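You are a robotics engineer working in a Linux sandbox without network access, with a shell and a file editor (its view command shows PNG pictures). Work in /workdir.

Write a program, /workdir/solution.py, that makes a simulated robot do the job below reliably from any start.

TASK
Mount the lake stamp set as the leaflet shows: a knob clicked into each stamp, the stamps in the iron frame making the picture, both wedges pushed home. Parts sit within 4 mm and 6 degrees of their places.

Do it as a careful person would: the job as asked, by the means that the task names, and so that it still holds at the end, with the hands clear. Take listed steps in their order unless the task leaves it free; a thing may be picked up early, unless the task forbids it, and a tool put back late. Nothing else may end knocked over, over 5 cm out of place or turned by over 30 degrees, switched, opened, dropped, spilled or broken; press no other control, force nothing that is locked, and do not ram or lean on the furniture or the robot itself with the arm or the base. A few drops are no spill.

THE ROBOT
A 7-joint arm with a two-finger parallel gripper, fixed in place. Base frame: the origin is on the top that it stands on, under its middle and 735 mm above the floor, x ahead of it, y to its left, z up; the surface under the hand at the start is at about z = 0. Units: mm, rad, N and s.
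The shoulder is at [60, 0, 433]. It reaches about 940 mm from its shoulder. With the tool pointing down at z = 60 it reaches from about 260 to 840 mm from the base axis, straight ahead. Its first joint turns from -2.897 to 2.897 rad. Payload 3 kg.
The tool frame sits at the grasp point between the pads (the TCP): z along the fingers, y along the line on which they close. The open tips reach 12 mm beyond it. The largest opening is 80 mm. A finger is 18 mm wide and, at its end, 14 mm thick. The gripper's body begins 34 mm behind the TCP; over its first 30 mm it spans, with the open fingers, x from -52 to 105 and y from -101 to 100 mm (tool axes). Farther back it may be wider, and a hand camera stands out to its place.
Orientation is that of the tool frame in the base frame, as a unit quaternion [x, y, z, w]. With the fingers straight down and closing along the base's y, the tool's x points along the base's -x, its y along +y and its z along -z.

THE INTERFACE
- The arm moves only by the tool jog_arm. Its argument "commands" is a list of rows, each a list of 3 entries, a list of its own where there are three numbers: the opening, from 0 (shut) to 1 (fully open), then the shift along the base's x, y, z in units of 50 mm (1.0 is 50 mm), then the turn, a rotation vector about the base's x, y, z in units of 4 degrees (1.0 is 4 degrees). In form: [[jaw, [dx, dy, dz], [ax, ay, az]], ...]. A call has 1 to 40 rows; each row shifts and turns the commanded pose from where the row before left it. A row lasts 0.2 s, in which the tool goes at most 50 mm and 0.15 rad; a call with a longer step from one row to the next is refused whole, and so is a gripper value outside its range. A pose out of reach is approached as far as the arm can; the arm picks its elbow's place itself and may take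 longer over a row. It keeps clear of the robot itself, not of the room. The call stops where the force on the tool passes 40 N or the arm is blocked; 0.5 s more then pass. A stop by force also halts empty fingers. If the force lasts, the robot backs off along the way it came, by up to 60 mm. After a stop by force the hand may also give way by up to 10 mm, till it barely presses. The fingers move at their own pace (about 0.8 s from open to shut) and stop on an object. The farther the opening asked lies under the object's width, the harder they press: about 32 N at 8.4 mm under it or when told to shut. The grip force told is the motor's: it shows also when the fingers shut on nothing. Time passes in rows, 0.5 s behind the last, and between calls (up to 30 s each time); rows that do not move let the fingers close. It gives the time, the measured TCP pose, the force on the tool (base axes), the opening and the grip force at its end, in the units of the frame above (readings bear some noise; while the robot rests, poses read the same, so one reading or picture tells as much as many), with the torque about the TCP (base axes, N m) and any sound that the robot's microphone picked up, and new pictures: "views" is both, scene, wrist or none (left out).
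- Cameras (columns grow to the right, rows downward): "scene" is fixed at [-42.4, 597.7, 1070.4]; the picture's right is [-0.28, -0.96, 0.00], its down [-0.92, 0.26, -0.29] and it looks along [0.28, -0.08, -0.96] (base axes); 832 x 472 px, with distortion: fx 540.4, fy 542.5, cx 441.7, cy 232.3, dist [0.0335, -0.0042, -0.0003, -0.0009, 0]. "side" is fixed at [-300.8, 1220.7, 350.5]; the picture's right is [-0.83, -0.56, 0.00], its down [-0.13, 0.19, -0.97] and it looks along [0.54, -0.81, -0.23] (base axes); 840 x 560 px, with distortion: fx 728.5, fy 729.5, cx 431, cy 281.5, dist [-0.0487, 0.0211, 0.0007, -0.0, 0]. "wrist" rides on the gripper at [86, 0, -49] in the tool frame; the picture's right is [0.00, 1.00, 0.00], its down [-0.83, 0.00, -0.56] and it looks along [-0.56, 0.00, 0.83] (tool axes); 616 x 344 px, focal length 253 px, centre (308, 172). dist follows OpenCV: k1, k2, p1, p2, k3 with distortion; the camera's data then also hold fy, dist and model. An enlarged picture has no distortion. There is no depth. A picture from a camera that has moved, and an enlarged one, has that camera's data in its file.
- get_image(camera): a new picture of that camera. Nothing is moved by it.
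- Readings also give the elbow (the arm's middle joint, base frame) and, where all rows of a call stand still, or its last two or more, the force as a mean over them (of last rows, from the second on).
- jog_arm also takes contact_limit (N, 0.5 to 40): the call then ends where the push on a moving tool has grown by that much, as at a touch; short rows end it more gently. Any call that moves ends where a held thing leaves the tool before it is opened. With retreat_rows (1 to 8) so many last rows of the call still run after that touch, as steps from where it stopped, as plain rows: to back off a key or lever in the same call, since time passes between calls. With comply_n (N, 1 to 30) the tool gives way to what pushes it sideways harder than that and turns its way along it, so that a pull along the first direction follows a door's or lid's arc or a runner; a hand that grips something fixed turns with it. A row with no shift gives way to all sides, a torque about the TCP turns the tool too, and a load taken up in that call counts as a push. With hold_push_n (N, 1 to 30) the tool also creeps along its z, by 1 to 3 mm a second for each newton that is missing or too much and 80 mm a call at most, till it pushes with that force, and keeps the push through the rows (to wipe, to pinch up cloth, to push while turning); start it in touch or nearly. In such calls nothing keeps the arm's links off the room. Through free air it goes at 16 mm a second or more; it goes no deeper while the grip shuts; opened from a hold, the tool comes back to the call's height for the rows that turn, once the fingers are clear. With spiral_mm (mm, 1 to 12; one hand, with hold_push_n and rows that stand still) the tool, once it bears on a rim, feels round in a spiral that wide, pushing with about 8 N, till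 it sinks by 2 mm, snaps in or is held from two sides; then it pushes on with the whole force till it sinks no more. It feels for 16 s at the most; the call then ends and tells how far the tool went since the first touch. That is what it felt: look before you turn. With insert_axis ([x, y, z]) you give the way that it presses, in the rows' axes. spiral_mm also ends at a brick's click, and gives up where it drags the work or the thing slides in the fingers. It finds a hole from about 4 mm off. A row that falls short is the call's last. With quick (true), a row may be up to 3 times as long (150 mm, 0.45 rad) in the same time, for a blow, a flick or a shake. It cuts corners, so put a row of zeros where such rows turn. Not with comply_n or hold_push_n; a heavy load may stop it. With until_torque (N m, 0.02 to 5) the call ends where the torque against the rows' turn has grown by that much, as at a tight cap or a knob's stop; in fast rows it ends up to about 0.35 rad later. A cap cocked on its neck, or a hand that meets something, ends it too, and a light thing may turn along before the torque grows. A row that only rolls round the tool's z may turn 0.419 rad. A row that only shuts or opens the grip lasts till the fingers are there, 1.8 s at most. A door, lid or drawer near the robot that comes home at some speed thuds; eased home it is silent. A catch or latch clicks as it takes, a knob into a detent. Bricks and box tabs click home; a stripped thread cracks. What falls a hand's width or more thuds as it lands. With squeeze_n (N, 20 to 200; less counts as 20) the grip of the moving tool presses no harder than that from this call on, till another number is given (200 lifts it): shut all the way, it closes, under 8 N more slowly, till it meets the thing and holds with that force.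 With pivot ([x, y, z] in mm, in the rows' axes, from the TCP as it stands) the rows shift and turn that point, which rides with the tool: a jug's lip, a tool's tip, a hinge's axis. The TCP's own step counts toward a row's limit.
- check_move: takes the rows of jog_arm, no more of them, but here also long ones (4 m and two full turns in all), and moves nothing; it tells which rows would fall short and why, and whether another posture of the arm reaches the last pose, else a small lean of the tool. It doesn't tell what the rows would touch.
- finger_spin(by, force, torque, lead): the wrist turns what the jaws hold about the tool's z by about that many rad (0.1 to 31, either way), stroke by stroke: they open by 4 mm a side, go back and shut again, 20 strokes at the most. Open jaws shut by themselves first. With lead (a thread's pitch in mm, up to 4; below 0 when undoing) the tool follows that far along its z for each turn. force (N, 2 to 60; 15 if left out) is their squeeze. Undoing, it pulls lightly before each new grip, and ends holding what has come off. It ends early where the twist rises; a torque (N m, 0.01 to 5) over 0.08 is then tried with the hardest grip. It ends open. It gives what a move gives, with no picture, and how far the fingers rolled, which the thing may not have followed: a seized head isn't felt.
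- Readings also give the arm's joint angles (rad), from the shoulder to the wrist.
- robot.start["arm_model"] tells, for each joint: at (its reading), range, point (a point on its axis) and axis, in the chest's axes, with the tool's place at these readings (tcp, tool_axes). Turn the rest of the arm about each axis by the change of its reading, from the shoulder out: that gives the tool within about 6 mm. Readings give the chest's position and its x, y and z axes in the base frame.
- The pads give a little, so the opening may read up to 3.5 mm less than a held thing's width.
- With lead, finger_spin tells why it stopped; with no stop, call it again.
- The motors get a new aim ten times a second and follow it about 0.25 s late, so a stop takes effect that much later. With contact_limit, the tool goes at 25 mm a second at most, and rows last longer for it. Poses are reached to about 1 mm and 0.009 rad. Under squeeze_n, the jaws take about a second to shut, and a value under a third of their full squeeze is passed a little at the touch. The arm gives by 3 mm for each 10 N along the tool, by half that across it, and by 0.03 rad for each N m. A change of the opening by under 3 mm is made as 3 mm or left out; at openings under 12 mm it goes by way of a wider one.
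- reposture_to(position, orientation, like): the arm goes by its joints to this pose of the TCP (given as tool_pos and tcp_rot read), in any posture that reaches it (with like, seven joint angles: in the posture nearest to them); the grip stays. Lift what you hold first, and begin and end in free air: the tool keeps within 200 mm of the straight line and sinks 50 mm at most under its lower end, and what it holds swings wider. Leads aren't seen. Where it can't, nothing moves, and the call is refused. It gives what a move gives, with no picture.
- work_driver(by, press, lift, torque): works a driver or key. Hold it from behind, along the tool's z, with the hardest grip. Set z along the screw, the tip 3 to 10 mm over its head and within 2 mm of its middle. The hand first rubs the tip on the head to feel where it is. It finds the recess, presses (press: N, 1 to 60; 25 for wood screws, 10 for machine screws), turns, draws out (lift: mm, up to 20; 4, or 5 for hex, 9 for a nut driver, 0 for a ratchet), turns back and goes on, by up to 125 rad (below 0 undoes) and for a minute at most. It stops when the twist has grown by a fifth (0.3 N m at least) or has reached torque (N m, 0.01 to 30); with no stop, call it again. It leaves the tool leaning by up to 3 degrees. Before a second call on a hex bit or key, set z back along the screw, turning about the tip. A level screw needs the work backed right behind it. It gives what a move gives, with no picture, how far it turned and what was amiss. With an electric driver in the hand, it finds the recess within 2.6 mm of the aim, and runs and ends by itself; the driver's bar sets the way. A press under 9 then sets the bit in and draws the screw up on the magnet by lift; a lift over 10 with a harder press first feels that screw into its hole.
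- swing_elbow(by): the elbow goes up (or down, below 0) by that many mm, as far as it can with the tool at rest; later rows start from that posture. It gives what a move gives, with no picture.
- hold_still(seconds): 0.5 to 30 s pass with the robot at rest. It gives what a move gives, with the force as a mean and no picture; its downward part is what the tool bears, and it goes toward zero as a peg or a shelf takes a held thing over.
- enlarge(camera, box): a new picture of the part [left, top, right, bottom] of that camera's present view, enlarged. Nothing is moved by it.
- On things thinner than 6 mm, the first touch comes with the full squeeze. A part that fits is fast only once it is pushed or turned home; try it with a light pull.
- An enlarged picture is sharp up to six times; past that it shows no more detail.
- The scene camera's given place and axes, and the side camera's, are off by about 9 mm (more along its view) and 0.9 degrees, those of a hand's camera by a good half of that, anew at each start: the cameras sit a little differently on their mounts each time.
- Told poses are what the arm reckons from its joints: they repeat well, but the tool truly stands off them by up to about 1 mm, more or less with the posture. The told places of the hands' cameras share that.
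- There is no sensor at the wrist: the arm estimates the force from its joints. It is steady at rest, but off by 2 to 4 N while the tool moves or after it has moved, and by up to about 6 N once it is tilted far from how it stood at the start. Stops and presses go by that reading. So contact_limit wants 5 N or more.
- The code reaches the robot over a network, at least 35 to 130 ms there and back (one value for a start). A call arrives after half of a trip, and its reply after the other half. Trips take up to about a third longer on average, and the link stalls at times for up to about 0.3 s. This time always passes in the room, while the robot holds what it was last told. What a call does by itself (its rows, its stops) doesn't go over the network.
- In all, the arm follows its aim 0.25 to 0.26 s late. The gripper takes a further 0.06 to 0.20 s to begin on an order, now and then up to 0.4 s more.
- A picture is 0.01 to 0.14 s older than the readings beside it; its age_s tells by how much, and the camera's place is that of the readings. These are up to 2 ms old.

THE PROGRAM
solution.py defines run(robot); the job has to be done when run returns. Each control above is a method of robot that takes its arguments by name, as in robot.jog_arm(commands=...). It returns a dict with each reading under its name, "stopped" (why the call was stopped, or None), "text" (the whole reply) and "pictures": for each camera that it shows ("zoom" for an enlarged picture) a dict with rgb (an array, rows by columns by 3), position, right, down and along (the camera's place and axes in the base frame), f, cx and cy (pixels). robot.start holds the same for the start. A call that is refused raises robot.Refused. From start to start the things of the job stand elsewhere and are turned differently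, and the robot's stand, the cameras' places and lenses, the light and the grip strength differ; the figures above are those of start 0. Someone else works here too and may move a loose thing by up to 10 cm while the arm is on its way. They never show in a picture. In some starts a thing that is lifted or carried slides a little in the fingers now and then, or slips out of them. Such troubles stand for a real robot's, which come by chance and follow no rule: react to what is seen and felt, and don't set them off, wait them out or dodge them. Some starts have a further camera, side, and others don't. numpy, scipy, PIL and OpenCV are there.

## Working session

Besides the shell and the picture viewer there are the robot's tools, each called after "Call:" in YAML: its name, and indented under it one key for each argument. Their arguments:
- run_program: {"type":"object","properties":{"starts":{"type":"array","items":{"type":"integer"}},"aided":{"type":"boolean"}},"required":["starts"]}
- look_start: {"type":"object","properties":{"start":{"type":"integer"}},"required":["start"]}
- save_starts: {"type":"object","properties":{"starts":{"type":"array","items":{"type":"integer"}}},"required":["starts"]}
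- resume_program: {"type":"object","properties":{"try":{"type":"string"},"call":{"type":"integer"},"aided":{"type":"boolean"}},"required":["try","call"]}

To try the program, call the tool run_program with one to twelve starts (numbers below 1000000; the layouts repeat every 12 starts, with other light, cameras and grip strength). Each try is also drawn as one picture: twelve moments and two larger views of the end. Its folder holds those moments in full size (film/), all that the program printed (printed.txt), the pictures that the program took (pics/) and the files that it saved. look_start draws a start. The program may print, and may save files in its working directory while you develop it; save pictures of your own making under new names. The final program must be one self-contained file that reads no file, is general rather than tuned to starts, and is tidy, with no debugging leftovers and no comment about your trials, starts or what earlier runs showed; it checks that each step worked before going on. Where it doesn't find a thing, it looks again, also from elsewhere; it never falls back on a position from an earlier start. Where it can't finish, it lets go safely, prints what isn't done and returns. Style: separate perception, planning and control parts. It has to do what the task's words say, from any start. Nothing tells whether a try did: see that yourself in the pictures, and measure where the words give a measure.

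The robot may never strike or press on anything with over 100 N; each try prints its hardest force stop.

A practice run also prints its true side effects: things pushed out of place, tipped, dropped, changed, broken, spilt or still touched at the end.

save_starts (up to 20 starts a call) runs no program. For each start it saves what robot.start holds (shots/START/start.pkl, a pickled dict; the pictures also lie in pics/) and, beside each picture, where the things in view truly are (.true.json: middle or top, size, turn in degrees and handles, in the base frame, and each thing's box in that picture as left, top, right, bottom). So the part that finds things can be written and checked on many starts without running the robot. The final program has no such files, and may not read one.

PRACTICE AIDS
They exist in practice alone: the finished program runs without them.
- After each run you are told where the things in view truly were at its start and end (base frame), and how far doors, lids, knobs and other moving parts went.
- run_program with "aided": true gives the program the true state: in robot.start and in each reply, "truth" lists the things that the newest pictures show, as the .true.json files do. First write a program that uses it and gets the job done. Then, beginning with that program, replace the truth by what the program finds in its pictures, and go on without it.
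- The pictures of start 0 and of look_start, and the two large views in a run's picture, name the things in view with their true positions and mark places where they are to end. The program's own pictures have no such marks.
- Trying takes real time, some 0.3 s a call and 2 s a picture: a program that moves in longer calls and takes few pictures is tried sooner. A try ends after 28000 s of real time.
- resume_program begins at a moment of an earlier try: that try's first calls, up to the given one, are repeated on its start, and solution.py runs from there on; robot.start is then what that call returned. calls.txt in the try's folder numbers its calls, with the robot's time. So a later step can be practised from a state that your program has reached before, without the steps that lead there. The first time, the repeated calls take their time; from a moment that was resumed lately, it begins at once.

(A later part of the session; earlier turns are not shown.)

```bash
cd /workdir; cat src/64_eyes* src/30_scene* src/60_control* src/62_pilot*
```

```text
class Eyes:
    """Takes the hand's camera to where it is needed, and keeps the scene up to date."""

    STATIONS = [(-320, 70), (0, 70), (320, 70), (320, -210), (0, -210), (-320, -210)]
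    FURTHER = [(-160, 110), (160, 110), (-160, -90), (160, -90), (-470, 170), (470, 170), (-470, -100),
               (470, -100), (-300, -370), (0, -370), (-330, 260), (330, 260)]

    def __init__(self, arm, pilot, scene):
        self.arm, self.pilot, self.scene = arm, pilot, scene
        self.camera, self.unfound = CAMERA, []

    def picture(self, target, half):
        """The wrist picture, enlarged to reach this far round a point."""
        whole = View(self.arm.robot.start["pictures"]["wrist"], self.arm.pose @ self.camera)
        reach = whole.size * min(0.5, half * whole.scale(target) / whole.size[1])
        middle = np.clip(whole.project(target), reach, whole.size - reach)
        return self.arm.picture(box=[int(edge) for edge in (*(middle - reach), *(middle + reach))])

    def screened(self, picture):
        """A picture just taken, with the fingers and the fixtures that hide a part of it."""
        screens = [self.arm.pose @ finger_boxes(self.arm.width), self.scene.fixtures()]
        return View(picture, self.arm.pose @ self.camera, np.concatenate(screens))

    def view(self, thing):
        """What the hand's camera shows round a part."""
        return self.screened(self.picture(thing.middle, max(40, 0.55 * thing.design.size[0] + 12)))

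    def aim(self, points, distance, obstacles, earlier=(), sides=()):
        """Brings the camera to where it sees these points: from another place than earlier views,
        and from one of these sides, of which the first is best."""
        target, kit_yaw = np.mean(points, axis=0), heading(self.scene.kit[:3, 0])
        stances = list(itertools.product((0, 80), range(0, 360, 30), (-25, -10, 5, 20, 35, 50)))
        poses = np.array([looking_at(target, distance + more, kit_yaw + yaw, pitch)
                          for more, yaw, pitch in stances])
        cameras = poses @ CAMERA
        costs = np.array([more / 60 + abs(pitch - 15) / 40 for more, _, pitch in stances])
        costs += [4 * hidden(origin(camera), points, obstacles).mean() for camera in cameras]
        for view in earlier:
            costs += 6 * ramp(length(cameras[:, :3, 2] - view.pose[:3, 2]), 0.65, 0.2)
        if len(sides):
            costs += np.min([rank + 12 * ramp(-cameras[:, :3, 2] @ side, 0.7, 0.2)
                             for rank, side in enumerate(sides)], axis=0)
        self.pilot.take_viewpoint(poses, costs)

    def overview(self, spot, earlier=()):
        """A wide view round a point of the kit's plan."""
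        area = [(spot[0] + x, spot[1] + y, 25) for x in (-60, 0, 60) for y in (-60, 0, 60)]
        self.arm.set_fingers(FULL_OPENING)
        self.aim(place(self.scene.kit, area), 340, self.scene.fixtures(), earlier)
        return self.screened(self.arm.picture())

    def spot_kit(self):
        """The kit's rough pose from above; if need be, the hand goes aside and looks as well."""
        for bearing in (None, 0, -60, 80):
            if bearing is not None:
                self.pilot.travel(turn(z=bearing) @ shift(400, 0, 400) @ DOWN)
            for camera in ("scene", "wrist"):
                kit, score = spot_kit(View(self.arm.picture(camera)))
                if score > 0.45:
                    return kit
        raise Setback("the iron frame is not in sight")

    def find_kit(self):
        """Spots the kit, then measures it and the hand camera's mount from close by."""
        kit = self.spot_kit()
        self.scene.kit, top, shots, wholes = kit, place(kit, (0, 0, FRAME_TOP)), [], []
        self.arm.set_fingers(FULL_OPENING)
        for yaw, pitch, distance in ((90, 34, 260), (90, 0, 200), (180, 5, 230), (270, 0, 200),
                                     (0, 5, 230), (90, 30, 170)):
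            yaws = heading(kit[:3, 0]) + yaw + np.array([0, -20, 20])
            self.pilot.take_viewpoint([looking_at(top, distance, yaw, pitch) for yaw in yaws], [0, 0.5, 0.5])
            shots.append((self.picture(top, 115), self.arm.pose))
            wholes.append(self.arm.picture())
        steady = dict(wholes[0], rgb=np.median([picture["rgb"] for picture in wholes], axis=0))
        fits = [fit_frame(shots, steady, kit, depth) for depth in (-16, -8, 0, 8, 16)]
        kit, camera, share = max(fits, key=lambda fit: fit[2])
        if share < 0.72:
            raise Setback("the iron frame's edges are not clear")
        self.scene.kit, self.camera = kit, camera
        self.scene.leaflet = fit_leaflet([self.overview((x, 130)) for x in (-230, 0, 230)], kit)
        self.scene.things = [Thing(WEDGES[name], kit @ rest) for name, rest in WEDGE_RESTS.items()]

    def review_frame(self):
        """Measures the frame anew, since the mat that it stands on can slide, and the parts in it."""
        scene, top, views = self.scene, place(self.scene.kit, (0, 0, FRAME_TOP)), []
        rim = place(scene.kit, rim_points(*FRAME_OUTER, spacing=60)[0]) + (0, 0, 1)
        self.arm.set_fingers(FULL_OPENING)
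        for _ in range(2):
            self.aim(rim, 220, scene.obstacles(), views)
            views.append(self.screened(self.picture(top, 115)))
        kit = follow_frame(views, scene.kit)
        if kit is not None and separation(kit, scene.kit) > 1.2:
            scene.follow(kit)
        for thing in filter(scene.is_mounted, scene.things):
            found = fit_part(views, thing, LEVEL, shift(*thing.middle), scene.neighbours(thing))
            thing.inspected = found.match > GOOD_MATCH[thing.design.kind] and separation(found.pose, thing.pose) < 2.5
        self.inspect_new()

    def update(self):
        """Inspects what is in doubt, and searches if more is missing than was left unfound."""
        self.inspect_new()
        if self.scene.missing() != self.unfound:
            self.search()

    def search(self):
        """Looks for the missing parts, first round the hand, and inspects what it finds."""
        scene, earlier, self.scene.mirages = self.scene, {}, []
        here = tuple(place(inverse(scene.kit), origin(self.arm.pose))[:2])
        stations = sorted(self.STATIONS, key=lambda spot: length(np.subtract(spot, here)))
        for spot in [here] * (3 if len(scene.missing()) < 3 else 0) + stations + self.FURTHER + stations:
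            if not scene.missing():
                break
            try:
                view = self.overview(spot, earlier.setdefault(spot, []))
            except Setback:
                continue
            earlier[spot].append(view)
            middle = place(scene.kit, (*spot, MAT_TOP))
            scene.note_parts(view, middle, 240)
            if spot == here or len(earlier) >= len(stations) or not scene.missing():
                self.inspect_new()
                for design in scene.missing():
                    scene.note_toppled(view, middle, 200, design)
                self.inspect_new()
        self.unfound = scene.missing()

    def inspect_new(self):
        """Inspects the parts that were only sighted or have been touched, the nearest first."""
        while new := [thing for thing in self.scene.things if not thing.inspected]:
            self.inspect(min(new, key=lambda thing: length(thing.middle - origin(self.arm.pose))))

    def close_views(self, thing):
        """Views of a part from two places, as far as they can be reached; of a stamp, of one side."""
        views, points = [], corners(thing.pose @ thing.design.boxes).reshape(-1, 3)
        points = thing.middle + 0.6 * (points - thing.middle) + (0, 0, 4)
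        sides = [thing.pose[:3, 2], -thing.pose[:3, 2]] if thing.design.kind == "stamp" else []
        for _ in range(2):
            try:
                self.aim(points, max(170, 1.3 * thing.design.size[0]), self.scene.obstacles(thing), views, sides)
            except Setback:
                break
            views.append(self.view(thing))
            sides = [side for side in sides if side @ views[0].pose[:3, 2] < 0]
        return views

    def inspect(self, thing):
        """Measures a part from close by; it is forgotten if it isn't there."""
        scene, views = self.scene, self.close_views(thing)
        others, found = scene.neighbours(thing), replace(thing, match=0.0)
        if views:
            found = fit_part(views, thing, (6, 6, 4, 12, 12, 12), shift(*thing.middle), others)
            if scene.credit(found) < SURE_MATCH:
                found = max([found, *self.other_fits(views, thing, others)], key=scene.credit)
            found = settled(views, found, scene.kit, others)
        self.accept(thing, found)

    def other_fits(self, views, thing, others):
        """What else the views may show: the part in another attitude, or for red a missing part."""
        if thing.knobbed:
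            guesses = guess_stamps(views[0], origin(thing.pose) + 3 * plan_grid(5), [thing.design], LEANS[:1])
        elif thing.design.kind == "stamp" and views[0].facing(thing.pose) > 0:
            guesses = find_stamps(views[0], origin(thing.pose), 45, [thing.design], toppled=True)
        else:
            colour = COLOURS[thing.design.kind]
            designs = {thing.design, *[design for design in self.scene.missing() if COLOURS[design.kind] is colour]}
            return [fit_patch(views, design, thing.middle, others) for design in designs]
        return [fit_stamp(views, replace(thing, pose=guess.pose), (6, 6, 6, 12, 12, 12), None, others)
                for guess in guesses[:1]]

    def accept(self, thing, found):
        """Takes over what a close look has found of a part, and tells whether that was good."""
        good = self.scene.credit(found) > GOOD_MATCH[found.design.kind]
        thing.inspected = True
        if good:
            thing.design, thing.pose = found.design, found.pose
        elif not thing.knobbed:
            self.scene.forget(thing)
            self.scene.mirages.append(thing)
        return good

    def check(self, thing, held=None):
        """Measures a part once more, at the height and tilt known, if the hand's camera sees it."""
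        view, others = self.view(thing), self.scene.neighbours(thing) + [held] * (held is not None)
        points = thing.middle + 0.6 * (np.concatenate(thing.hulls) - thing.middle) + (0, 0, 3)
        edge_on = thing.design.kind == "stamp" and abs(view.facing(thing.pose)) < 0.4
        if edge_on or held is None and view.sees(points, self.scene.obstacles(thing)).mean() < 0.6:
            return
        found = fit_part([view], thing, (3, 3, 0.1, 0.15, 0.15, 4), shift(*thing.middle), others)
        if self.scene.credit(found) < GOOD_MATCH[thing.design.kind] - 0.1:
            thing.inspected = False
            raise Setback(f"the {thing.design.title} is not where it was")
        thing.pose = found.pose

    def check_held(self, thing):
        """Sees whether a part has slid down or swung between the fingers. One view cannot tell
        small changes well, nor show a knob in the fingers' shade: these are left to touch."""
        if thing.design is KNOB:
            return
        axes = shift(*origin(self.arm.pose)) @ turn(z=heading(self.arm.pose[:3, 1]))
        others = [other for other in self.scene.neighbours(thing) if other.design.kind == "wedge"]
        found = fit_part([self.view(thing)], thing, (0.3, 0.12, 4, 8, 0.6, 0.6), axes, others)
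        if found.match > 0.65 and separation(found.pose, thing.pose) > 6:
            thing.pose = found.pose


# ======================================================================================
# Perception: what is known of the table
# ======================================================================================

class Scene:
    """The kit's pose and the parts where they were last seen, but for the one in the hand."""

    def __init__(self):
        self.kit, self.leaflet, self.things = None, None, []
        self.mirages = []  # sightings that a closer look has not borne out

    def fixtures(self):
        if self.kit is None:
            return ROBOT_STAND
        leaflet = self.kit @ LEAFLET_REST @ np.diag([2, 1, 1, 1]) if self.leaflet is None else self.leaflet
        return np.concatenate([ROBOT_STAND, self.kit @ FIXTURES, [leaflet @ LEAFLET]])

    def obstacles(self, without=None):
        others = [thing.boxes for thing in self.things if thing is not without]
        return np.concatenate([self.fixtures(), *others])

    def all_of(self, design):
        return [thing for thing in self.things if thing.design is design]

    def knobs(self):
        """All knobs, also those in stamps."""
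        return self.all_of(KNOB) + [thing.knob for thing in self.things if thing.knobbed]

    def neighbours(self, thing):
        """The other parts round a part; the knobs in stamps count as parts of their own."""
        others = [other for other in self.things if other is not thing]
        others += [stamp.knob for stamp in others if stamp.knobbed]
        return [other for other in others if length(other.middle - thing.middle) < 130]

    def missing(self):
        """The designs of which fewer parts are known than the kit has."""
        single = [design for design in (*STAMPS.values(), *WEDGES.values()) if not self.all_of(design)]
        return single + [KNOB] * (len(self.knobs()) < len(STAMPS))

    def credit(self, thing):
        """A part's match, less for each mm that it would reach into the ground or the leaflet."""
        solids = np.concatenate([self.kit @ GROUND, [self.leaflet @ LEAFLET]])
        inside = 1 - np.abs(place(inverse(solids), np.concatenate(thing.hulls)))
        depth = (inside * np.linalg.norm(solids[:, :3, :3], axis=1)[:, None]).min(-1).max()
        return thing.match - 0.04 * max(0, depth - 3)

    def is_near_kit(self, point):
        return (np.abs(place(inverse(self.kit), point)[:2]) < (460, 350)).all()

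    def forget(self, thing):
        if thing in self.things:
            self.things.remove(thing)

    def follow(self, kit):
        """Takes over a new pose of the kit; the parts on its mat have moved with it."""
        for thing in self.things:
            if ground_height(self.kit, thing.middle) > self.kit[2, 3] + 1:
                thing.pose = kit @ inverse(self.kit) @ thing.pose
        self.kit = kit

    def note(self, thing):
        """Keeps a part that has been sighted, if it can be real and is not known better."""
        rivals = [old for old in self.all_of(thing.design)
                  if thing.design is not KNOB or length(old.middle - thing.middle) < 11]
        doubts = [old for old in self.mirages if length(old.middle - thing.middle) < 20]
        real = self.is_near_kit(thing.middle) and self.credit(thing) > thing.match - 0.15 and len(doubts) < 2
        if real and not any(old.inspected or old.knobbed or old.match > thing.match for old in rivals):
            self.things = [old for old in self.things if old not in rivals] + [thing]

    def note_parts(self, view, middle, half):
        """Keeps the parts that a view shows lying as usual round a point on the mat."""
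        sure = [thing.design for thing in self.things if thing.inspected]
        stamps = [design for design in STAMPS.values() if design not in sure]
        for thing in (*find_stamps(view, middle + (0, 0, STAMP_HEIGHT - 2), half, stamps),
                      *find_knobs(view, self.kit, middle + (0, 0, KNOB_LYING_HEIGHT), half, self.knobs())):
            self.note(thing)

    def note_toppled(self, view, middle, half, design):
        """Keeps what may be a missing part in an unusual attitude: by its face, or by its colour."""
        point = middle + (0, 0, STAMP_HEIGHT)
        if design.kind == "stamp":
            for stamp in find_stamps(view, point, half, [design], toppled=True):
                self.note(stamp)
        patches = Patches(view, design, point, self.knobs() + self.things)
        least = {"knob": 90, "stamp": 250, "wedge": 500}[design.kind]
        spots = patches.points[(patches.areas > least) & (patches.areas < 25 * least)]
        for spot in spots[np.argsort(length(spots - point))]:
            if length(spot - point) < half and design in self.missing():
                thing = Thing(design, turn(x=180 if design.kind == "stamp" else 90))
                self.note(replace(thing, pose=moved(thing.pose, spot - thing.middle)))

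    def offset(self, thing):
        """A part's shift and turn from its place, in the kit's axes."""
        pose, home = inverse(self.kit) @ thing.pose, thing.design.home
        return origin(pose) - origin(home), turn_between(home, pose)

    def is_mounted(self, thing):
        """Whether a part is in its place. Stamps have some slack, which the wedges take out."""
        if thing.design is KNOB:
            return False
        offset, twist = self.offset(thing)
        if thing.design.kind == "wedge":
            twist[2] = wrapped(2 * twist[2]) / 2
        return length(offset[:2]) < 5.5 and abs(offset[2]) < 2 and length(twist) < 5.5

    def strays(self):
        """The parts that lie in or on the frame without being in their places."""
        room = np.array([self.kit @ FRAME_ROOM @ np.diag([0.97, 0.97, 1, 1])])
        return [thing for thing in self.things
                if not self.is_mounted(thing) and clearance(thing.boxes[None], room)[0] < -1]

    def outline(self, thing):
        """The least and the greatest x, y and z of a part, in the kit's axes."""
        points = place(inverse(self.kit), np.concatenate(thing.hulls))
        return points.min(0), points.max(0)


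# ======================================================================================
# Control
# ======================================================================================

class Arm:
    """Moves the arm and the fingers, and keeps their latest readings."""

    def __init__(self, robot):
        self.robot, self.opening = robot, FULL_OPENING
        self.read(robot.start)
        self.aim = self.pose

    def read(self, reply):
        self.pose = shift(*reply["tool_pos"])
        self.pose[:3, :3] = Rotation.from_quat(reply["tcp_rot"]).as_matrix()
        self.joints = np.array(reply["joint angles"])
        self.force = np.array(reply["ft_force"])
        self.width = reply["gripper_width"]
        self.clicked = any(sound in str(reply.get("heard")) for sound in ("snap", "click"))
        self.stopped = reply["stopped"]

    def row(self, step=np.zeros(3), twist=np.zeros(3)):
        return [self.opening / FULL_OPENING, (step / 50).tolist(), (twist / 4).tolist()]

    def rows(self, poses, stride=40.0, swing=8.0):
        """Rows from the present aim through these poses."""
        rows = []
        for last, pose in zip([self.aim, *poses], poses):
            step, twist = origin(pose) - origin(last), turn_between(last, pose)
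            count = int(np.ceil(max(length(step) / stride, length(twist) / swing, 1)))
            rows += [self.row(step / count, twist / count)] * count
        return rows

    def jog(self, poses, stride=40.0, **options):
        """Goes through the poses; tells whether it was stopped on the way."""
        rows = self.rows(poses, stride) + [self.row()]
        for first in range(0, len(rows), 40):
            self.read(self.robot.jog_arm(commands=rows[first:first + 40], **options))
            if self.stopped:
                self.aim = self.pose
                if "left the tool" in self.stopped:
                    raise Setback("the part has slipped out of the fingers")
                return True
        self.aim = poses[-1]
        return False

    def move(self, *poses, stride=40.0):
        """Goes through the poses in free air, and checks that it has come to the last."""
        stopped = self.jog(poses, stride)
        miss = length(origin(self.pose) - origin(poses[-1]))
        astray = miss > 5 or length(turn_between(self.pose, poses[-1])) > 3
        self.aim = self.pose
        if stopped or astray:
            raise Setback(f"the arm has stopped {miss:.0f} mm short")

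    def feel(self, *poses, limit=8.0, stride=2.5):
        """Goes through the poses, slowly to the last, till it touches something; tells how far
        short it has stayed."""
        for pose in poses:
            stopped = self.jog([pose], stride if pose is poses[-1] else 5.0, contact_limit=limit)
            self.aim = self.pose
            if stopped:
                break
        return length(origin(self.pose) - origin(poses[-1]))

    def press(self, most):
        """Pushes down step by step up to a force or a click, and eases off; tells if it clicked."""
        for _ in range(int(most / 4)):
            if self.clicked or self.force[2] > most or self.jog([moved(self.aim, (0, 0, -1.5))]):
                break
        clicked = self.clicked
        self.jog([self.pose])
        return clicked

    def can_follow(self, poses):
        rows = self.rows(poses, stride=1000, swing=90)
        return "would fall short" not in self.robot.check_move(commands=rows)["text"]

    def set_fingers(self, opening):
        self.opening = float(np.clip(opening, 0, FULL_OPENING))
        self.read(self.robot.jog_arm(commands=[self.row()] * 2))

    def raise_elbow(self):
        self.read(self.robot.swing_elbow(by=150))
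        self.aim = self.pose

    def reposture(self, pose, joints):
        try:
            self.read(self.robot.reposture_to(
                position=origin(pose).tolist(), like=joints.tolist(),
                orientation=Rotation.from_matrix(pose[:3, :3]).as_quat().tolist()))
        except self.robot.Refused as refusal:
            raise Setback("the arm cannot change its posture") from refusal
        self.aim = self.pose

    def picture(self, camera="wrist", box=None):
        if box is None:
            return self.robot.get_image(camera=camera)["pictures"][camera]
        return self.robot.enlarge(camera=camera, box=box)["pictures"]["zoom"]


class Pilot:
    """Takes the hand through the room on planned routes."""

    def __init__(self, arm, chain, scene):
        self.arm, self.chain, self.scene = arm, chain, scene
        self.load = NO_BOXES  # what the hand holds, in the tool's axes

    @property
    def body(self):
        return np.concatenate([HAND, finger_boxes(max(self.arm.opening, self.arm.width)), self.load])

    def travel(self, goal, *onward):
        """Goes to a pose in free air, in a posture that can go on through the onward poses."""
        arm, obstacles = self.arm, self.scene.obstacles()
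        for remedy in (None, self.draw_out, arm.raise_elbow, lambda: self.change_posture(goal)):
            if remedy:
                remedy()
            found = routes(self.chain, arm.pose, arm.joints, goal, self.body, obstacles)
            for route in itertools.islice(found, 2):
                if arm.can_follow([*route, *onward]):
                    arm.move(*route)
                    return
        raise Setback("the arm finds no way there")

    def draw_out(self):
        """Moves to where the arm has more freedom: off its stand, or in from full stretch."""
        start = self.arm.pose
        step = unit(origin(start)[:2]) * np.clip(480 - length(origin(start)[:2]), -130, 130)
        for share, rise in ((1, 100), (1, 40), (0.5, 10)):
            goal = moved(start, (*share * step, rise))
            if is_clear(np.array([start, goal]), self.body, self.scene.obstacles()) and self.arm.can_follow([goal]):
                return self.arm.move(goal)

    def change_posture(self, goal):
        """Goes by the joints, high above everything, to the usual posture over a goal."""
        arm, high = self.arm, at_least([self.arm.pose, goal], 320)
        arm.jog(high[:1])
        ends, strain = self.chain.solve(high[1:])
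        swing = self.chain.forward(np.linspace(arm.joints, ends[0], 30))[0]
        if np.isfinite(strain[0]) and clearance(swing[:, None] @ self.body, self.scene.obstacles()).min() > 15:
            arm.reposture(high[1], ends[0])

    def take_viewpoint(self, poses, costs):
        """Goes to the easiest of these poses."""
        choice = easiest(self.chain, np.array(poses), np.array(costs), self.arm.joints, self.body,
                         self.scene.obstacles())
        for pose in choice[:3]:
            try:
                return self.travel(pose)
            except Setback:
                continue
        raise Setback("the camera cannot be brought there")
```

```bash
cd /workdir; cat src/44_grasps*; cat dev/j.py dev/hook.py
```

```text
# ======================================================================================
# Planning: grasps and places
# ======================================================================================

APPROACH = np.array([0, 5, 12, 22, 36, 55])  # the hand comes in and leaves on a line this long
PICK_GAPS, RELEASE_GAP = (3.5, 5, 7, 10, 14), 5.0  # how much wider than a part the fingers open
PUSH_GAP = 6.0  # the room that shut fingers like to have round them
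FINE_GRASP = 2.0  # a grasp that costs less is good enough to mount a part with
POOR_GRASP = 7.5  # rather than taken with a dearer grasp, a knob is pushed aside


@dataclass
class Grasp:
    """The tool's pose in a part's axes, the part's width there, and how poor a choice it is."""
    hold: np.ndarray
    width: float
    cost: float


@dataclass
class Reach:
    """A pose at which the hand takes or leaves a part, and the direction that it comes from."""
    grasp: Grasp
    tool: np.ndarray
    back: np.ndarray
    opening: float
    cost: float

    @property
    def part(self):
        return self.tool @ inverse(self.grasp.hold)

    def short_by(self, distance=APPROACH[-1]):
        return moved(self.tool, self.back * distance)

    def for_part_at(self, pose):
        return replace(self, tool=pose @ self.grasp.hold)


@functools.cache
def pinch(lowest, yaw, pitch):
    """A tool pose over the origin, with the lowest corner of its pads at this height."""
    rise = FINGER_TIP * np.cos(np.radians(pitch)) + 9 * abs(np.sin(np.radians(pitch)))
    return turn(z=yaw) @ shift(z=lowest + rise) @ DOWN @ turn(y=pitch)


def box_grasps(thing, solid, axes, depths):
    """Grasps of one of a part's boxes, however it lies: across each of these axes that is about level."""
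    grasps, into = [], inverse(thing.pose @ solid)[:3, :3]
    for across in [2 * (thing.pose @ solid)[:3, axis] for axis in axes]:
        closing = unit(across)
        if abs(closing[2]) > 0.6:
            continue
        up = unit((0, 0, 1) - closing * closing[2])
        top = shift(*origin(thing.pose @ solid) + up / np.abs(into @ up).max())
        top[:3, :3] = np.column_stack([np.cross(closing, up), closing, up])
        end = max(1 / np.abs(into @ top[:3, 0]).max() - 5, 0)
        asides = np.unique(np.linspace(-end, end, 5 + 2 * int(end / 14)))
        for yaw, aside, depth, pitch in itertools.product((0, 180), asides, depths, (*range(-36, 49, 12), 56)):
            cost = 4 + abs(aside) / 14 + abs(pitch) / 40 + (depths[0] - depth) / 4
            hold = inverse(thing.pose) @ top @ shift(aside) @ pinch(-depth, yaw, pitch)
            grasps.append(Grasp(hold, length(across), cost))
    return grasps


def stamp_grasps(stamp):
    """Shallow upright grasps suit the frame; deep leaning ones reach more places."""
    if stamp.knobbed:
        return [replace(grasp, hold=SEATED @ grasp.hold) for grasp in knob_grasps(stamp.knob)]
    upright = [Grasp(pinch(-8, yaw, 0) @ shift(aside), stamp.design.size[yaw % 180 == 0], abs(aside) / 7)
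               for yaw in (0, 90, 180, 270) for aside in (0, -7, 7) if tilt_of(stamp.pose) < 15]
    return upright + box_grasps(stamp, stamp.design.boxes[0], (0, 1, 2), (18, 14, 10, 6, 4))


def knob_grasps(knob):
    """Grasps of the head; leaning along a lying knob, the hand can stand it up afterwards. By the
    neck, askew or end to end, it can still be drawn out of a tight place."""
    if tilt_of(knob.pose) < 20:
        return [Grasp(pinch(KNOB_LENGTH - 16, yaw, 0), KNOB_WIDTH, 0) for yaw in range(0, 360, 15)]
    grasps, into, points = [], inverse(knob.pose), np.concatenate(knob.hulls)
    for yaw in range(0, 360, 10):
        askew = abs(wrapped(2 * yaw)) / 2
        stations = {KNOB_HEAD: 0, 29: 1.3, 37: 1.3, 20.5: 2.2, 11: 2.5} if askew <= 50 else {20.5: 0}
        pitches = (-30, -15, 0, 15, 30, 40, 45, 50) if askew <= 10 else (-40, -25, -12, 0, 12, 25, 40)
        for station, aside in itertools.product(stations, (0,) if askew <= 50 else (0, -3, 3)):
            axes = shift(*place(knob.pose, (0, 0, station))) @ turn(z=heading(knob.pose[:3, 2]) + yaw)
            along, across, _ = place(inverse(axes), points).T
            across = across[np.abs(along - aside) < 12]
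            lowest = -7.8 + (KNOB_HEAD - station) * np.sin(np.radians(KNOB_SLOPE))
            cost = np.interp(askew, (0, 10, 20, 40, 60, 80, 90), (0, 0.8, 2.5, 4, 8, 4.5, 3.5))
            for pitch, rise in itertools.product(pitches, (0, 1.3, 2.8)):
                centre = shift(aside + pitch / 22, (across.min() + across.max()) / 2)
                hold = into @ axes @ centre @ pinch(lowest + rise, 0, pitch)
                lean = 1.2 * (0.85 + hold[2, 2]) if askew <= 10 else abs(pitch) / 25
                shallow = rise / 2 * (1 if station > 25 else 2)
                grasps.append(Grasp(hold, np.ptp(across), cost + stations[station] + lean + shallow + abs(aside) / 3))
    return grasps


def wedge_grasps(wedge):
    """A standing wedge is best held by its faces, which sets it straight. Leaning along a lying
    one, the hand can stand it up afterwards; by the blade, it can still be drawn out of a tight place."""
    blade, handle = wedge.design.boxes
    grasps = [Grasp(shift(z=WEDGE_HEIGHT) @ pinch(-depth, yaw, pitch), width, cost + abs(pitch) / 15)
              for width, depth, yaws, cost in ((WEDGE_THICKNESS, 12, (0, 180), 0), (WEDGE_HANDLE, 20, (90, 270), 1.9))
              for yaw in yaws for pitch in (0, -12, 12) if tilt_of(wedge.pose) < 15]
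    for grasp in box_grasps(wedge, handle, (0,), (7, 5.5)) if tilt_of(wedge.pose) > 60 else []:
        if -0.78 < grasp.hold[2, 2] < -0.55:
            grasps.append(replace(grasp, cost=grasp.cost - 1.5 + 4 * grasp.hold[2, 2]))
    grasps += box_grasps(wedge, handle, (0, 1), (12, 7, 5.5)) + box_grasps(wedge, blade, (1, 2), (12, 7, 5.5))
    hands = np.array([grasp.hold @ np.concatenate([HAND, finger_boxes(grasp.width + 7)]) for grasp in grasps])
    return [grasp for grasp, room in zip(grasps, clearance(hands, wedge.design.boxes)) if room > 1]


def squared(knob, tool):
    """The pose of a knob once the pads, shutting on its sides, have turned it along themselves."""
    axis, closing = knob.pose[:3, 2], tool[:3, 1]
    twist = unit(np.cross(closing, axis)) * np.degrees(np.arcsin(closing @ axis))
    return shift(*origin(tool)) @ turn(*twist) @ shift(*-origin(tool)) @ knob.pose


GRASPS = {"stamp": stamp_grasps, "knob": knob_grasps, "wedge": wedge_grasps}


def pushes(thing, way, ground):
    """Poses of the shut fingers just behind a part, to push it in this direction. The highest
    of them pass over a rack or the frame's wall."""
    axes = shift(*thing.middle[:2], ground) @ turn(z=way)
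    points = place(inverse(axes), np.concatenate(thing.hulls))
    points = np.concatenate([points, points * (1, 0.4, 1)] if thing.design is not KNOB else [points])
    found = []
    for yaw, pitch, lowest in itertools.product(range(0, 360, 30), (-30, -15, 0, 15, 30), (2, 8, 13.2, 16.5)):
        tool = pinch(lowest, yaw, pitch)
        tips = corners(tool @ finger_boxes(0)[::len(FINGER)]).reshape(-1, 3)
        tips = tips[tips[:, 2] < points[:, 2].max() + 1]
        for aside in (0, -6, 6, -12, 12) if len(tips) else ():
            beside = np.maximum(tips[:, 1].min() + aside - points[:, 1], points[:, 1] - tips[:, 1].max() - aside)
            if (points[beside < -3, 2] > lowest + 2).any():
                start = axes @ shift(points[beside < 4, 0].min() - tips[:, 0].max() - 3, aside) @ tool
                cost = abs(wrapped(4 * yaw)) / 120 + abs(pitch) / 30 + abs(aside) / 8 + lowest / 6
                found.append(Grasp(inverse(thing.pose) @ start, -PUSH_GAP, cost))
    if not thing.knobbed:
        return found
    hands = np.array([thing.pose @ push.hold @ np.concatenate([HAND, finger_boxes(0)]) for push in found])
    return [push for push, room in zip(found, clearance(hands, thing.knob.boxes)) if room > 4]


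def unrest(design, pose):
    """How poor an attitude is for a part that is let go in it. A stamp on its side is half righted."""
    tilt = tilt_of(pose)
    if design is KNOB:
        return abs(tilt - 90 + KNOB_SLOPE) / 15
    if design.kind == "wedge":
        return np.degrees(np.arccos(min(1, abs(pose[2, 1])))) / 15
    return tilt / 12 if tilt < 42 else 8 + abs(tilt - 90) / 8 if abs(tilt - 90) < 16 else 16


def rests(thing, grasp):
    """The poses over the origin in which a hand with this grasp can leave a part on level
    ground, with their costs, best first."""
    pitch = np.degrees(np.arcsin((thing.pose @ grasp.hold)[2, 0]))
    tools = np.array([DOWN @ turn(y=pitch), *[pinch(0, 0, pitch) for pitch in range(-36, 61, 6)]])
    points = place(tools @ inverse(grasp.hold), np.concatenate(thing.design.hulls))
    tools[:, :3, 3] -= np.column_stack([points[..., :2].mean(1), points[..., 2].min(1) - 0.5])
    lowest = [corners(tools[:, None] @ body)[..., 2].min((1, 2))
              for body in (HAND, finger_boxes(grasp.width + RELEASE_GAP))]
    drops = np.maximum(np.maximum(3 - lowest[0], 0.8 - lowest[1]), 0)
    tools[:, 2, 3] += drops
    found = [(pose, drop / 1.5 + unrest(thing.design, pose)) for pose, drop in zip(tools @ inverse(grasp.hold), drops)]
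    return sorted(found, key=lambda rest: rest[1])


def next_grasp(thing):
    """The grasp that takes a lying part on best: to mount it, or to right it if it has toppled."""
    grasps = sorted(GRASPS[thing.design.kind](thing), key=lambda grasp: grasp.cost)
    if grasps[0].cost < FINE_GRASP:
        return grasps[0]
    return min(grasps, key=lambda grasp: grasp.cost + rests(thing, grasp)[0][1])


class Planner:
    """Chooses how to take a part and where to leave it. Goals are pairs of a pose and a cost."""

    def __init__(self, chain, scene):
        self.chain, self.scene = chain, scene
        self.failures = []  # poses of the tool that have not worked, and are shunned

    def reaches(self, thing, options, spares):
        """Those of the options (a grasp, the part's pose, a cost) that the hand can come to, best
        first: from above, or else along the fingers. The spares are gaps to open them by."""
        if not options:
            return []
        obstacles, ground = self.scene.obstacles(thing), self.scene.kit @ GROUND
        tools = np.array([pose @ grasp.hold for grasp, pose, _ in options])
        fingers = np.array([finger_boxes(grasp.width + spares[0]) for grasp, _, _ in options])
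        hands = tools[:, None] @ np.concatenate([fingers, np.tile(HAND, (len(tools), 1, 1, 1))], 1)
        free = np.flatnonzero((clearance(hands, obstacles, 1) > 0.7) & (clearance(hands, ground, 1) > 0.3))
        if not len(free):
            return []
        options, tools = [options[i] for i in free], tools[free]
        closing = tools[:, :3, 1]
        up = unit((0, 0, 1) - closing * closing[:, 2:])
        return self.approaches(thing, options, tools, up, spares) or \
            self.approaches(thing, options, tools, -tools[:, :3, 2], spares)

    def approaches(self, thing, options, tools, backs, spares):
        """The options with a free way in these directions, each with the opening of most room."""
        obstacles = self.scene.obstacles(thing)
        ways = np.tile(tools[:, None], (1, len(APPROACH), 1, 1))
        ways[..., :3, 3] += backs[:, None] * APPROACH[:, None]

        def room_for(bodies, obstacles=obstacles):
            swept = ways[:, :, None] @ np.array(bodies)[:, None]
            return clearance(swept.reshape(len(ways), -1, 4, 4), obstacles, 8.0)

        joints, strain = self.chain.solve(tools)
        strain = np.maximum(strain, self.chain.solve(ways[:, -1], joints)[1])
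        openings = np.minimum(np.add.outer(spares, [grasp.width for grasp, _, _ in options]), FULL_OPENING)
        rooms = np.array([np.minimum(room_for([finger_boxes(opening) for opening in row]), spare / 2)
                          for row, spare in zip(openings, spares)])
        room = np.minimum(rooms.max(0), room_for([HAND]) / 2)
        lifts = room_for([inverse(grasp.hold) @ thing.design.boxes for grasp, _, _ in options], ROBOT_STAND)
        able = np.isfinite(strain) & (room > 0.7) & (lifts > 2)
        able &= clearance(self.chain.wrist_boxes(joints), obstacles) > 5
        for failure in self.failures:
            strain = strain + 6 * np.exp(-separation(tools, failure) / 25)
        found = [Reach(options[i][0], tools[i], backs[i], openings[rooms[:, i].argmax(), i],
                       options[i][2] + 0.7 * strain[i] + 3 / room[i]) for i in np.flatnonzero(able)]
        return sorted(found, key=lambda reach: reach.cost)

    def picks(self, thing, dearest=np.inf):
        options = [(grasp, thing.pose, grasp.cost) for grasp in GRASPS[thing.design.kind](thing)]
        return self.reaches(thing, [option for option in options if option[2] < dearest], PICK_GAPS)

    def puts(self, thing, grasp, goals):
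        return self.reaches(thing, [(grasp, pose, cost) for pose, cost in goals], (RELEASE_GAP,))

    def effort(self, thing):
        """How hard a part is to get at."""
        picks = self.picks(thing, FINE_GRASP) or self.picks(thing)
        return picks[0].cost if picks else np.inf

    def direct_pick(self, thing, goals, tries=10):
        """The best pick from which the part can go straight to one of the goals, if any."""
        best, least = None, np.inf
        for pick in self.picks(thing, FINE_GRASP)[:tries]:
            puts = self.puts(thing, pick.grasp, goals) if pick.cost + 1.2 < least else []
            if puts and pick.cost + puts[0].cost < least:
                best, least = pick, pick.cost + puts[0].cost
        return best

    def free_corner(self, design):
        """How far to the right and to the front of its place a stamp is clear of its neighbours."""
        half, home = np.array(design.size) / 2, origin(design.home)[:2]
        right, front = 0.0, 0.0
        for other in self.scene.things:
            if other.design.kind == "stamp" and other.design is not design and self.scene.is_mounted(other):
                low, high = self.scene.outline(other)
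                across, behind = origin(other.design.home)[:2] - home
                if behind == 0 and across < 0:
                    right = max(right, high[0] + 0.8 - (home[0] - half[0]))
                elif behind > 0 and low[0] < home[0] + half[0] + 3 and high[0] > home[0] - half[0]:
                    front = max(front, home[1] + half[1] - (low[1] - 0.8))
        return np.array([right, -front, 0])

    def stamp_goals(self, design):
        """A stamp over its place; where the fingers find no room it is let go a little higher."""
        pose = self.scene.kit @ shift(*self.free_corner(design)) @ design.home
        return [(moved(pose, (0, 0, drop)), 0.25 * drop) for drop in np.arange(1, 14.1, 0.5)]

    def knob_goals(self, stamp):
        return [(stamp.knob.pose @ turn(z=yaw), 0.0) for yaw in range(0, 360, 15)]

    def wedge_goals(self, design):
        return [(self.scene.kit @ design.home @ turn(z=yaw), 0.0) for yaw in (0, 180)]

    def rack_goals(self, thing):
        """A knob in a rack's hole, or a wedge in its stand, where it can be taken from above."""
        kit = self.scene.kit
        if thing.design is not KNOB:
            return [(kit @ WEDGE_RESTS[thing.design.name] @ shift(z=rise) @ turn(z=yaw), rise / 2)
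                    for rise in (0, 3, 6) for yaw in (0, 180)]
        holes = kit @ np.array([shift(*hole) for hole in RACK_HOLES])
        rooms = clearance((holes @ slab(0, 0, 40, 40, 50, 9))[:, None], self.scene.obstacles(thing))
        stands = holes[rooms > 1] @ SEATED
        costs = [self.effort(Thing(KNOB, stand)) + length(origin(stand) - thing.middle) / 400 for stand in stands]
        return [(stand @ shift(z=rise) @ turn(z=yaw), cost - min(costs) + rise) for stand, cost in zip(stands, costs)
                if cost < np.inf for rise in (0, 2) for yaw in range(0, 360, 20)]

    def spare_goals(self, thing, grasp):
        """A part lying where it has room all round, in easy reach: on the mat or before it."""
        kit = self.scene.kit
        spots = place(kit, [(x, y, 0) for x in range(-290, 291, 29) for y in (-250, -220, *range(-120, 81, 25))])
        spots[:, 2] = [ground_height(kit, spot) for spot in spots]
        side = length(np.ptp(np.concatenate(thing.design.hulls), axis=0))
        areas = np.array([[shift(*spot) @ slab(0, 0, side, side, 30, 1)] for spot in spots])
        room = clearance(areas, np.concatenate([self.scene.obstacles(), [kit @ FRAME_ROOM]]), 50)
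        costs = 50 / np.maximum(room, 1) + np.abs(length(spots[:, :2]) - 520) / 120 + \
            length(spots - thing.middle) / 400 + 1.5 * (np.abs(spots[:, 2] - kit[2, 3] - MAT_TOP) > 1)
        rest, _ = rests(thing, grasp)[0]
        poses = [(shift(*spots[i]) @ turn(z=yaw) @ rest, costs[i])
                 for i in np.argsort(costs)[:16] if room[i] > 5 for yaw in range(0, 360, 30)]
        onward, lift = next_grasp(Thing(thing.design, rest)), shift(z=1)
        picks = self.reaches(thing, [(onward, lift @ pose, cost) for pose, cost in poses], PICK_GAPS[-2:])
        return [(inverse(lift) @ pick.part, pick.cost) for pick in picks] + [(pose, cost + 10) for pose, cost in poses]

    def relay_pick(self, thing):
        """The best pick from which a part can be laid elsewhere, and righted if it has toppled."""
        picks = sorted(self.picks(thing), key=lambda pick: pick.cost + rests(thing, pick.grasp)[0][1])
        for pick in picks[:10]:
            if self.puts(thing, pick.grasp, self.spare_goals(thing, pick.grasp)):
                return pick
        return None

    def slides_out(self, thing):
        """The straight ways on which a part can be pushed, best first: the cost of the grasps at
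        the end, the direction and the shifts along it. Loose knobs are pushed along."""
        grasps, found = [grasp for grasp in GRASPS[thing.design.kind](thing) if grasp.cost < 4.5], []
        firm = [other.boxes for other in self.scene.things if other is not thing and other.design is not KNOB]
        solids = (np.concatenate([self.scene.fixtures(), *firm]), self.scene.kit @ GROUND)
        for way, span in itertools.product(heading(self.scene.kit[:3, 0]) + np.arange(0, 360, 15), (20, 45, 80)):
            path = np.array([shift(*place(turn(z=way), (part, 0, 0))) for part in range(0, span + 1, 5)])
            rooms = [clearance(path[:, None] @ thing.boxes, solid, 0.0) for solid in solids]
            if all(room.min() > room[0] - 1.5 for room in rooms):
                picks = self.reaches(thing, [(grasp, path[-1] @ thing.pose, grasp.cost) for grasp in grasps], (7,))
                found.append((min([14 - span / 25] + [pick.cost for pick in picks]) + span / 60, way, path))
        return sorted(found, key=lambda slide: slide[0])

    def slides_home(self, thing):
        """The same for a stamp that lies near its place: along each of the kit's axes."""
        if thing.design.kind != "stamp":
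            return []
        offset, twist = self.scene.offset(thing)
        if length(offset) > 30 or abs(twist[2]) > 20 or length(twist[:2]) > 35:
            return []
        slew = np.radians(abs(twist[2])) * np.array(thing.design.size[::-1]) / 2
        steps = np.diag((self.free_corner(thing.design) - offset)[:2] + slew * (-1, 1)) @ self.scene.kit[:3, :2].T
        return [(-length(step), heading(step), np.array([shift(*part) for part in np.linspace(0, step + 3 * unit(step), 5)]))
                for step in sorted(steps, key=length, reverse=True) if length(step) > 1.5]

    def stroke(self, thing, slides):
        """Where the shut fingers start and end to push a part on the best of these ways, if any."""
        best, least = None, np.inf
        for cost, way, path in slides:
            if cost > least - 1.5:
                break
            stages, options = [], pushes(thing, way, ground_height(self.scene.kit, thing.middle))
            for step in path[[0, *range(len(path) - 1, 1, -4)]]:
                reaches = self.reaches(thing, [(push, step @ thing.pose, push.cost) for push in options], (PUSH_GAP,))
                stages.append({id(reach.grasp): reach for reach in reaches})
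                options = [reach.grasp for reach in reaches]
            for push in options:
                worst = cost + max(stage[id(push)].cost for stage in stages)
                if worst < least:
                    best, least = (stages[0][id(push)], stages[1][id(push)]), worst
        return best
for _c,_n in ((Hand,'grip'),(Eyes,'search'),(Eyes,'review_frame'),(Hand,'shove'),(Hand,'lay_down'),(Hand,'stand'),(Hand,'set_stamp'),(Hand,'click_knob'),(Hand,'set_wedge'),(Job,'relay'),(Eyes,'overview'),(Pilot,'change_posture'),(Pilot,'draw_out'),(Arm,'raise_elbow')): spy_call(_c,_n)
spy_call(Arm,'feel',lambda s,r:'%.1f f %s w %.1f'%(r,s.force,s.width))
spy_call(Arm,'press',lambda s,r:'%s z %.1f f %s'%(r,s.pose[2,3]-SC[0].kit[2,3],s.force))
spy_call(Arm,'set_fingers',lambda s,r:'%.1f'%s.width) if 0 else 0
_a=Eyes.accept
def _accept(s,t,f):
    r=_a(s,t,f); tr=[x for x in STATE['truth'] if f.design.name in x['name']]; x=min(tr,key=lambda x:length(x['centre']-f.middle)) if tr else None
    note('  accept',r,f.design.name,'m%.2f'%f.match,'at',place(inverse(SC[0].kit),f.middle),'tilt %.0f'%tilt_of(f.pose),*(['err',f.middle-x['centre'],'tt',x.get('tilt')] if x and (f.design is not KNOB or length(f.middle-x['centre'])<15) else [])); return r
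Eyes.accept=_accept
_h=Hand.hold
def _hold(s,t=None,tool=None):
    if t is not None and s.held is None: note('  hold w %.1f of %.1f'%(s.arm.width,s.planned.width))
    _h(s,t,tool)
Hand.hold=_hold
_f=follow_frame
def follow_frame(v,k):
    r=_f(v,k); note('  follow',None if r is None else (origin(inverse(k)@r),turn_between(k,r)[2].round(2))); return r
_n=Job.nudge
def _nudge(s,t):
    note('nudge?',t.design.name,*(s.scene.offset(t) if t.design is not KNOB else ())); return _n(s,t)
Job.nudge=_nudge
_p=Job.attempt
def _attempt(s,name,step):
    note('=====',name); r=_p(s,name,step)
    return r
Job.attempt=_attempt
_u=Eyes.update
def _update(s):
    _u(s); STATE['u']=STATE.get('u',0)+1; dump_scene('scene%d.pkl'%STATE['u']); note('scene',STATE['u'])
Eyes.update=_update
_print=print
def print(*a):
    note('PRINT',*a); _print(STATE['calls'],str(a[0])[:70])
    STATE['same']=STATE.get('same',0)+1 if a==STATE.get('last') else 0; STATE['last']=a
    if 'in sight' in a[0] and STATE['same'] or STATE['same']>3: raise KeyboardInterrupt
make=Job
def run(robot):
    try: make(Spy(robot)).run()
    except KeyboardInterrupt: pass
    finally:
        s=SC[0]
        for t in s.things:
            if s.is_mounted(t): note('final',t.design.name,*s.offset(t))
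        finish()
import pickle,time,builtins
np.set_printoptions(precision=1,suppress=True,linewidth=200)
LOG=[]; OUT=[]; STATE={'t':0,'truth':[],'calls':0}
def note(*a):
    OUT.append('%4d %6.1f '%(STATE['calls'],STATE['t'])+' '.join(str(x) for x in a))
class Spy:
    def __init__(s,r): s._r=r; s.start=r.start; s.Refused=r.Refused
    def __getattr__(s,n):
        f=getattr(s._r,n)
        def g(**k):
            t0=time.time(); r=f(**k); STATE['calls']+=1; STATE['w_'+n]=STATE.get('w_'+n,0)+time.time()-t0
            if isinstance(r,dict):
                STATE['t']=r.get('t',STATE['t'])
                if r.get('truth') and r.get('pictures'): STATE['truth']=r['truth']
                if r.get('stopped') or r.get('heard'): note('  !',n,str(r.get('stopped'))[:50],'heard',r.get('heard'),'f',r.get('ft_force'),'w',r.get('gripper_width'),'at',place(inverse(SC[0].kit),r['tool_pos']) if SC[0].kit is not None else '')
            return r
        return g
def spy_fit(f):
    def g(views,guess,spread,axes=None,others=()):
        kind=guess.design.kind
        r=f(views,guess,spread,axes,others); import sys
        who=sys._getframe(1).f_code.co_name; tr=[t for t in STATE['truth'] if guess.design.name in t['name']]
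        t=min(tr,key=lambda t:length(t['centre']-r.middle)) if tr else None
        ok=t is not None and (kind!='knob' or length(t['centre']-r.middle)<12)
        note('  fit',who,guess.design.name,'m%.2f'%r.match,'at',place(inverse(SC[0].kit),r.middle),'tilt %.1f'%tilt_of(r.pose),'moved',r.middle-guess.middle,'%.1f'%length(turn_between(guess.pose,r.pose)),*(['err',r.middle-t['centre'],'tt',t.get('tilt')] if ok else []),*(['SLIDE',(t['centre']-guess.middle)@axes[:3,:3]] if ok and who=='check_held' else []),'#%d'%len(LOG))
        LOG.append(dict(who=who,name=guess.design.name,guess=guess.pose,pose=r.pose,match=r.match,spread=spread,axes=axes,others=[(o.design.name,o.pose) for o in others],truth=t,
            views=[dict(jpg=cv2.imencode('.jpg',v.rgb.astype('u1'),[1,95,cv2.IMWRITE_JPEG_SAMPLING_FACTOR,cv2.IMWRITE_JPEG_SAMPLING_FACTOR_444])[1],pose=v.pose,screens=v.screens.astype('f4'),f=v.focus[0],cx=v.centre[0]+.5,cy=v.centre[1]+.5) for v in views]))
        return r
    return g
fit_part=spy_fit(fit_part)
SC=[]
_si=Scene.__init__
def _init(s): _si(s); SC.append(s)
Scene.__init__=_init
EY=[]
_ei=Eyes.__init__
def _einit(s,*a): _ei(s,*a); EY.append(s)
Eyes.__init__=_einit
def dump_scene(name='scene.pkl'):
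    s=SC[0]; pickle.dump(dict(camera=EY[0].camera,calls=STATE['calls'],kit=s.kit,leaflet=s.leaflet,things=[(t.design.name,t.pose,t.inspected,t.knobbed) for t in s.things]),open(name,'wb'))
def spy_call(cls,n,show=None):
    f=getattr(cls,n)
    def g(s,*a,**k):
        note(n,*[x.design.name if isinstance(x,Thing) else x.name if isinstance(x,Design) else 'cost %.1f open %.1f tilt %.0f'%(x.cost,x.opening,180-tilt_of(x.tool)) if isinstance(x,Reach) else '' for x in a])
        try: r=f(s,*a,**k)
        except Setback as e: note('  SETBACK in',n,e); raise
        if show: note('  ',n,'->',show(s,r))
        return r
    setattr(cls,n,g)
T0=time.time()
def finish():
    note('wall',round(time.time()-T0),'cpu',round(time.process_time()),{k:round(v) for k,v in STATE.items() if k[:2]=='w_'})
    dump_scene('end.pkl'); pickle.dump(LOG,open('fits.pkl','wb')); open('notes.txt','w').write('\n'.join(OUT)+'\n')
```

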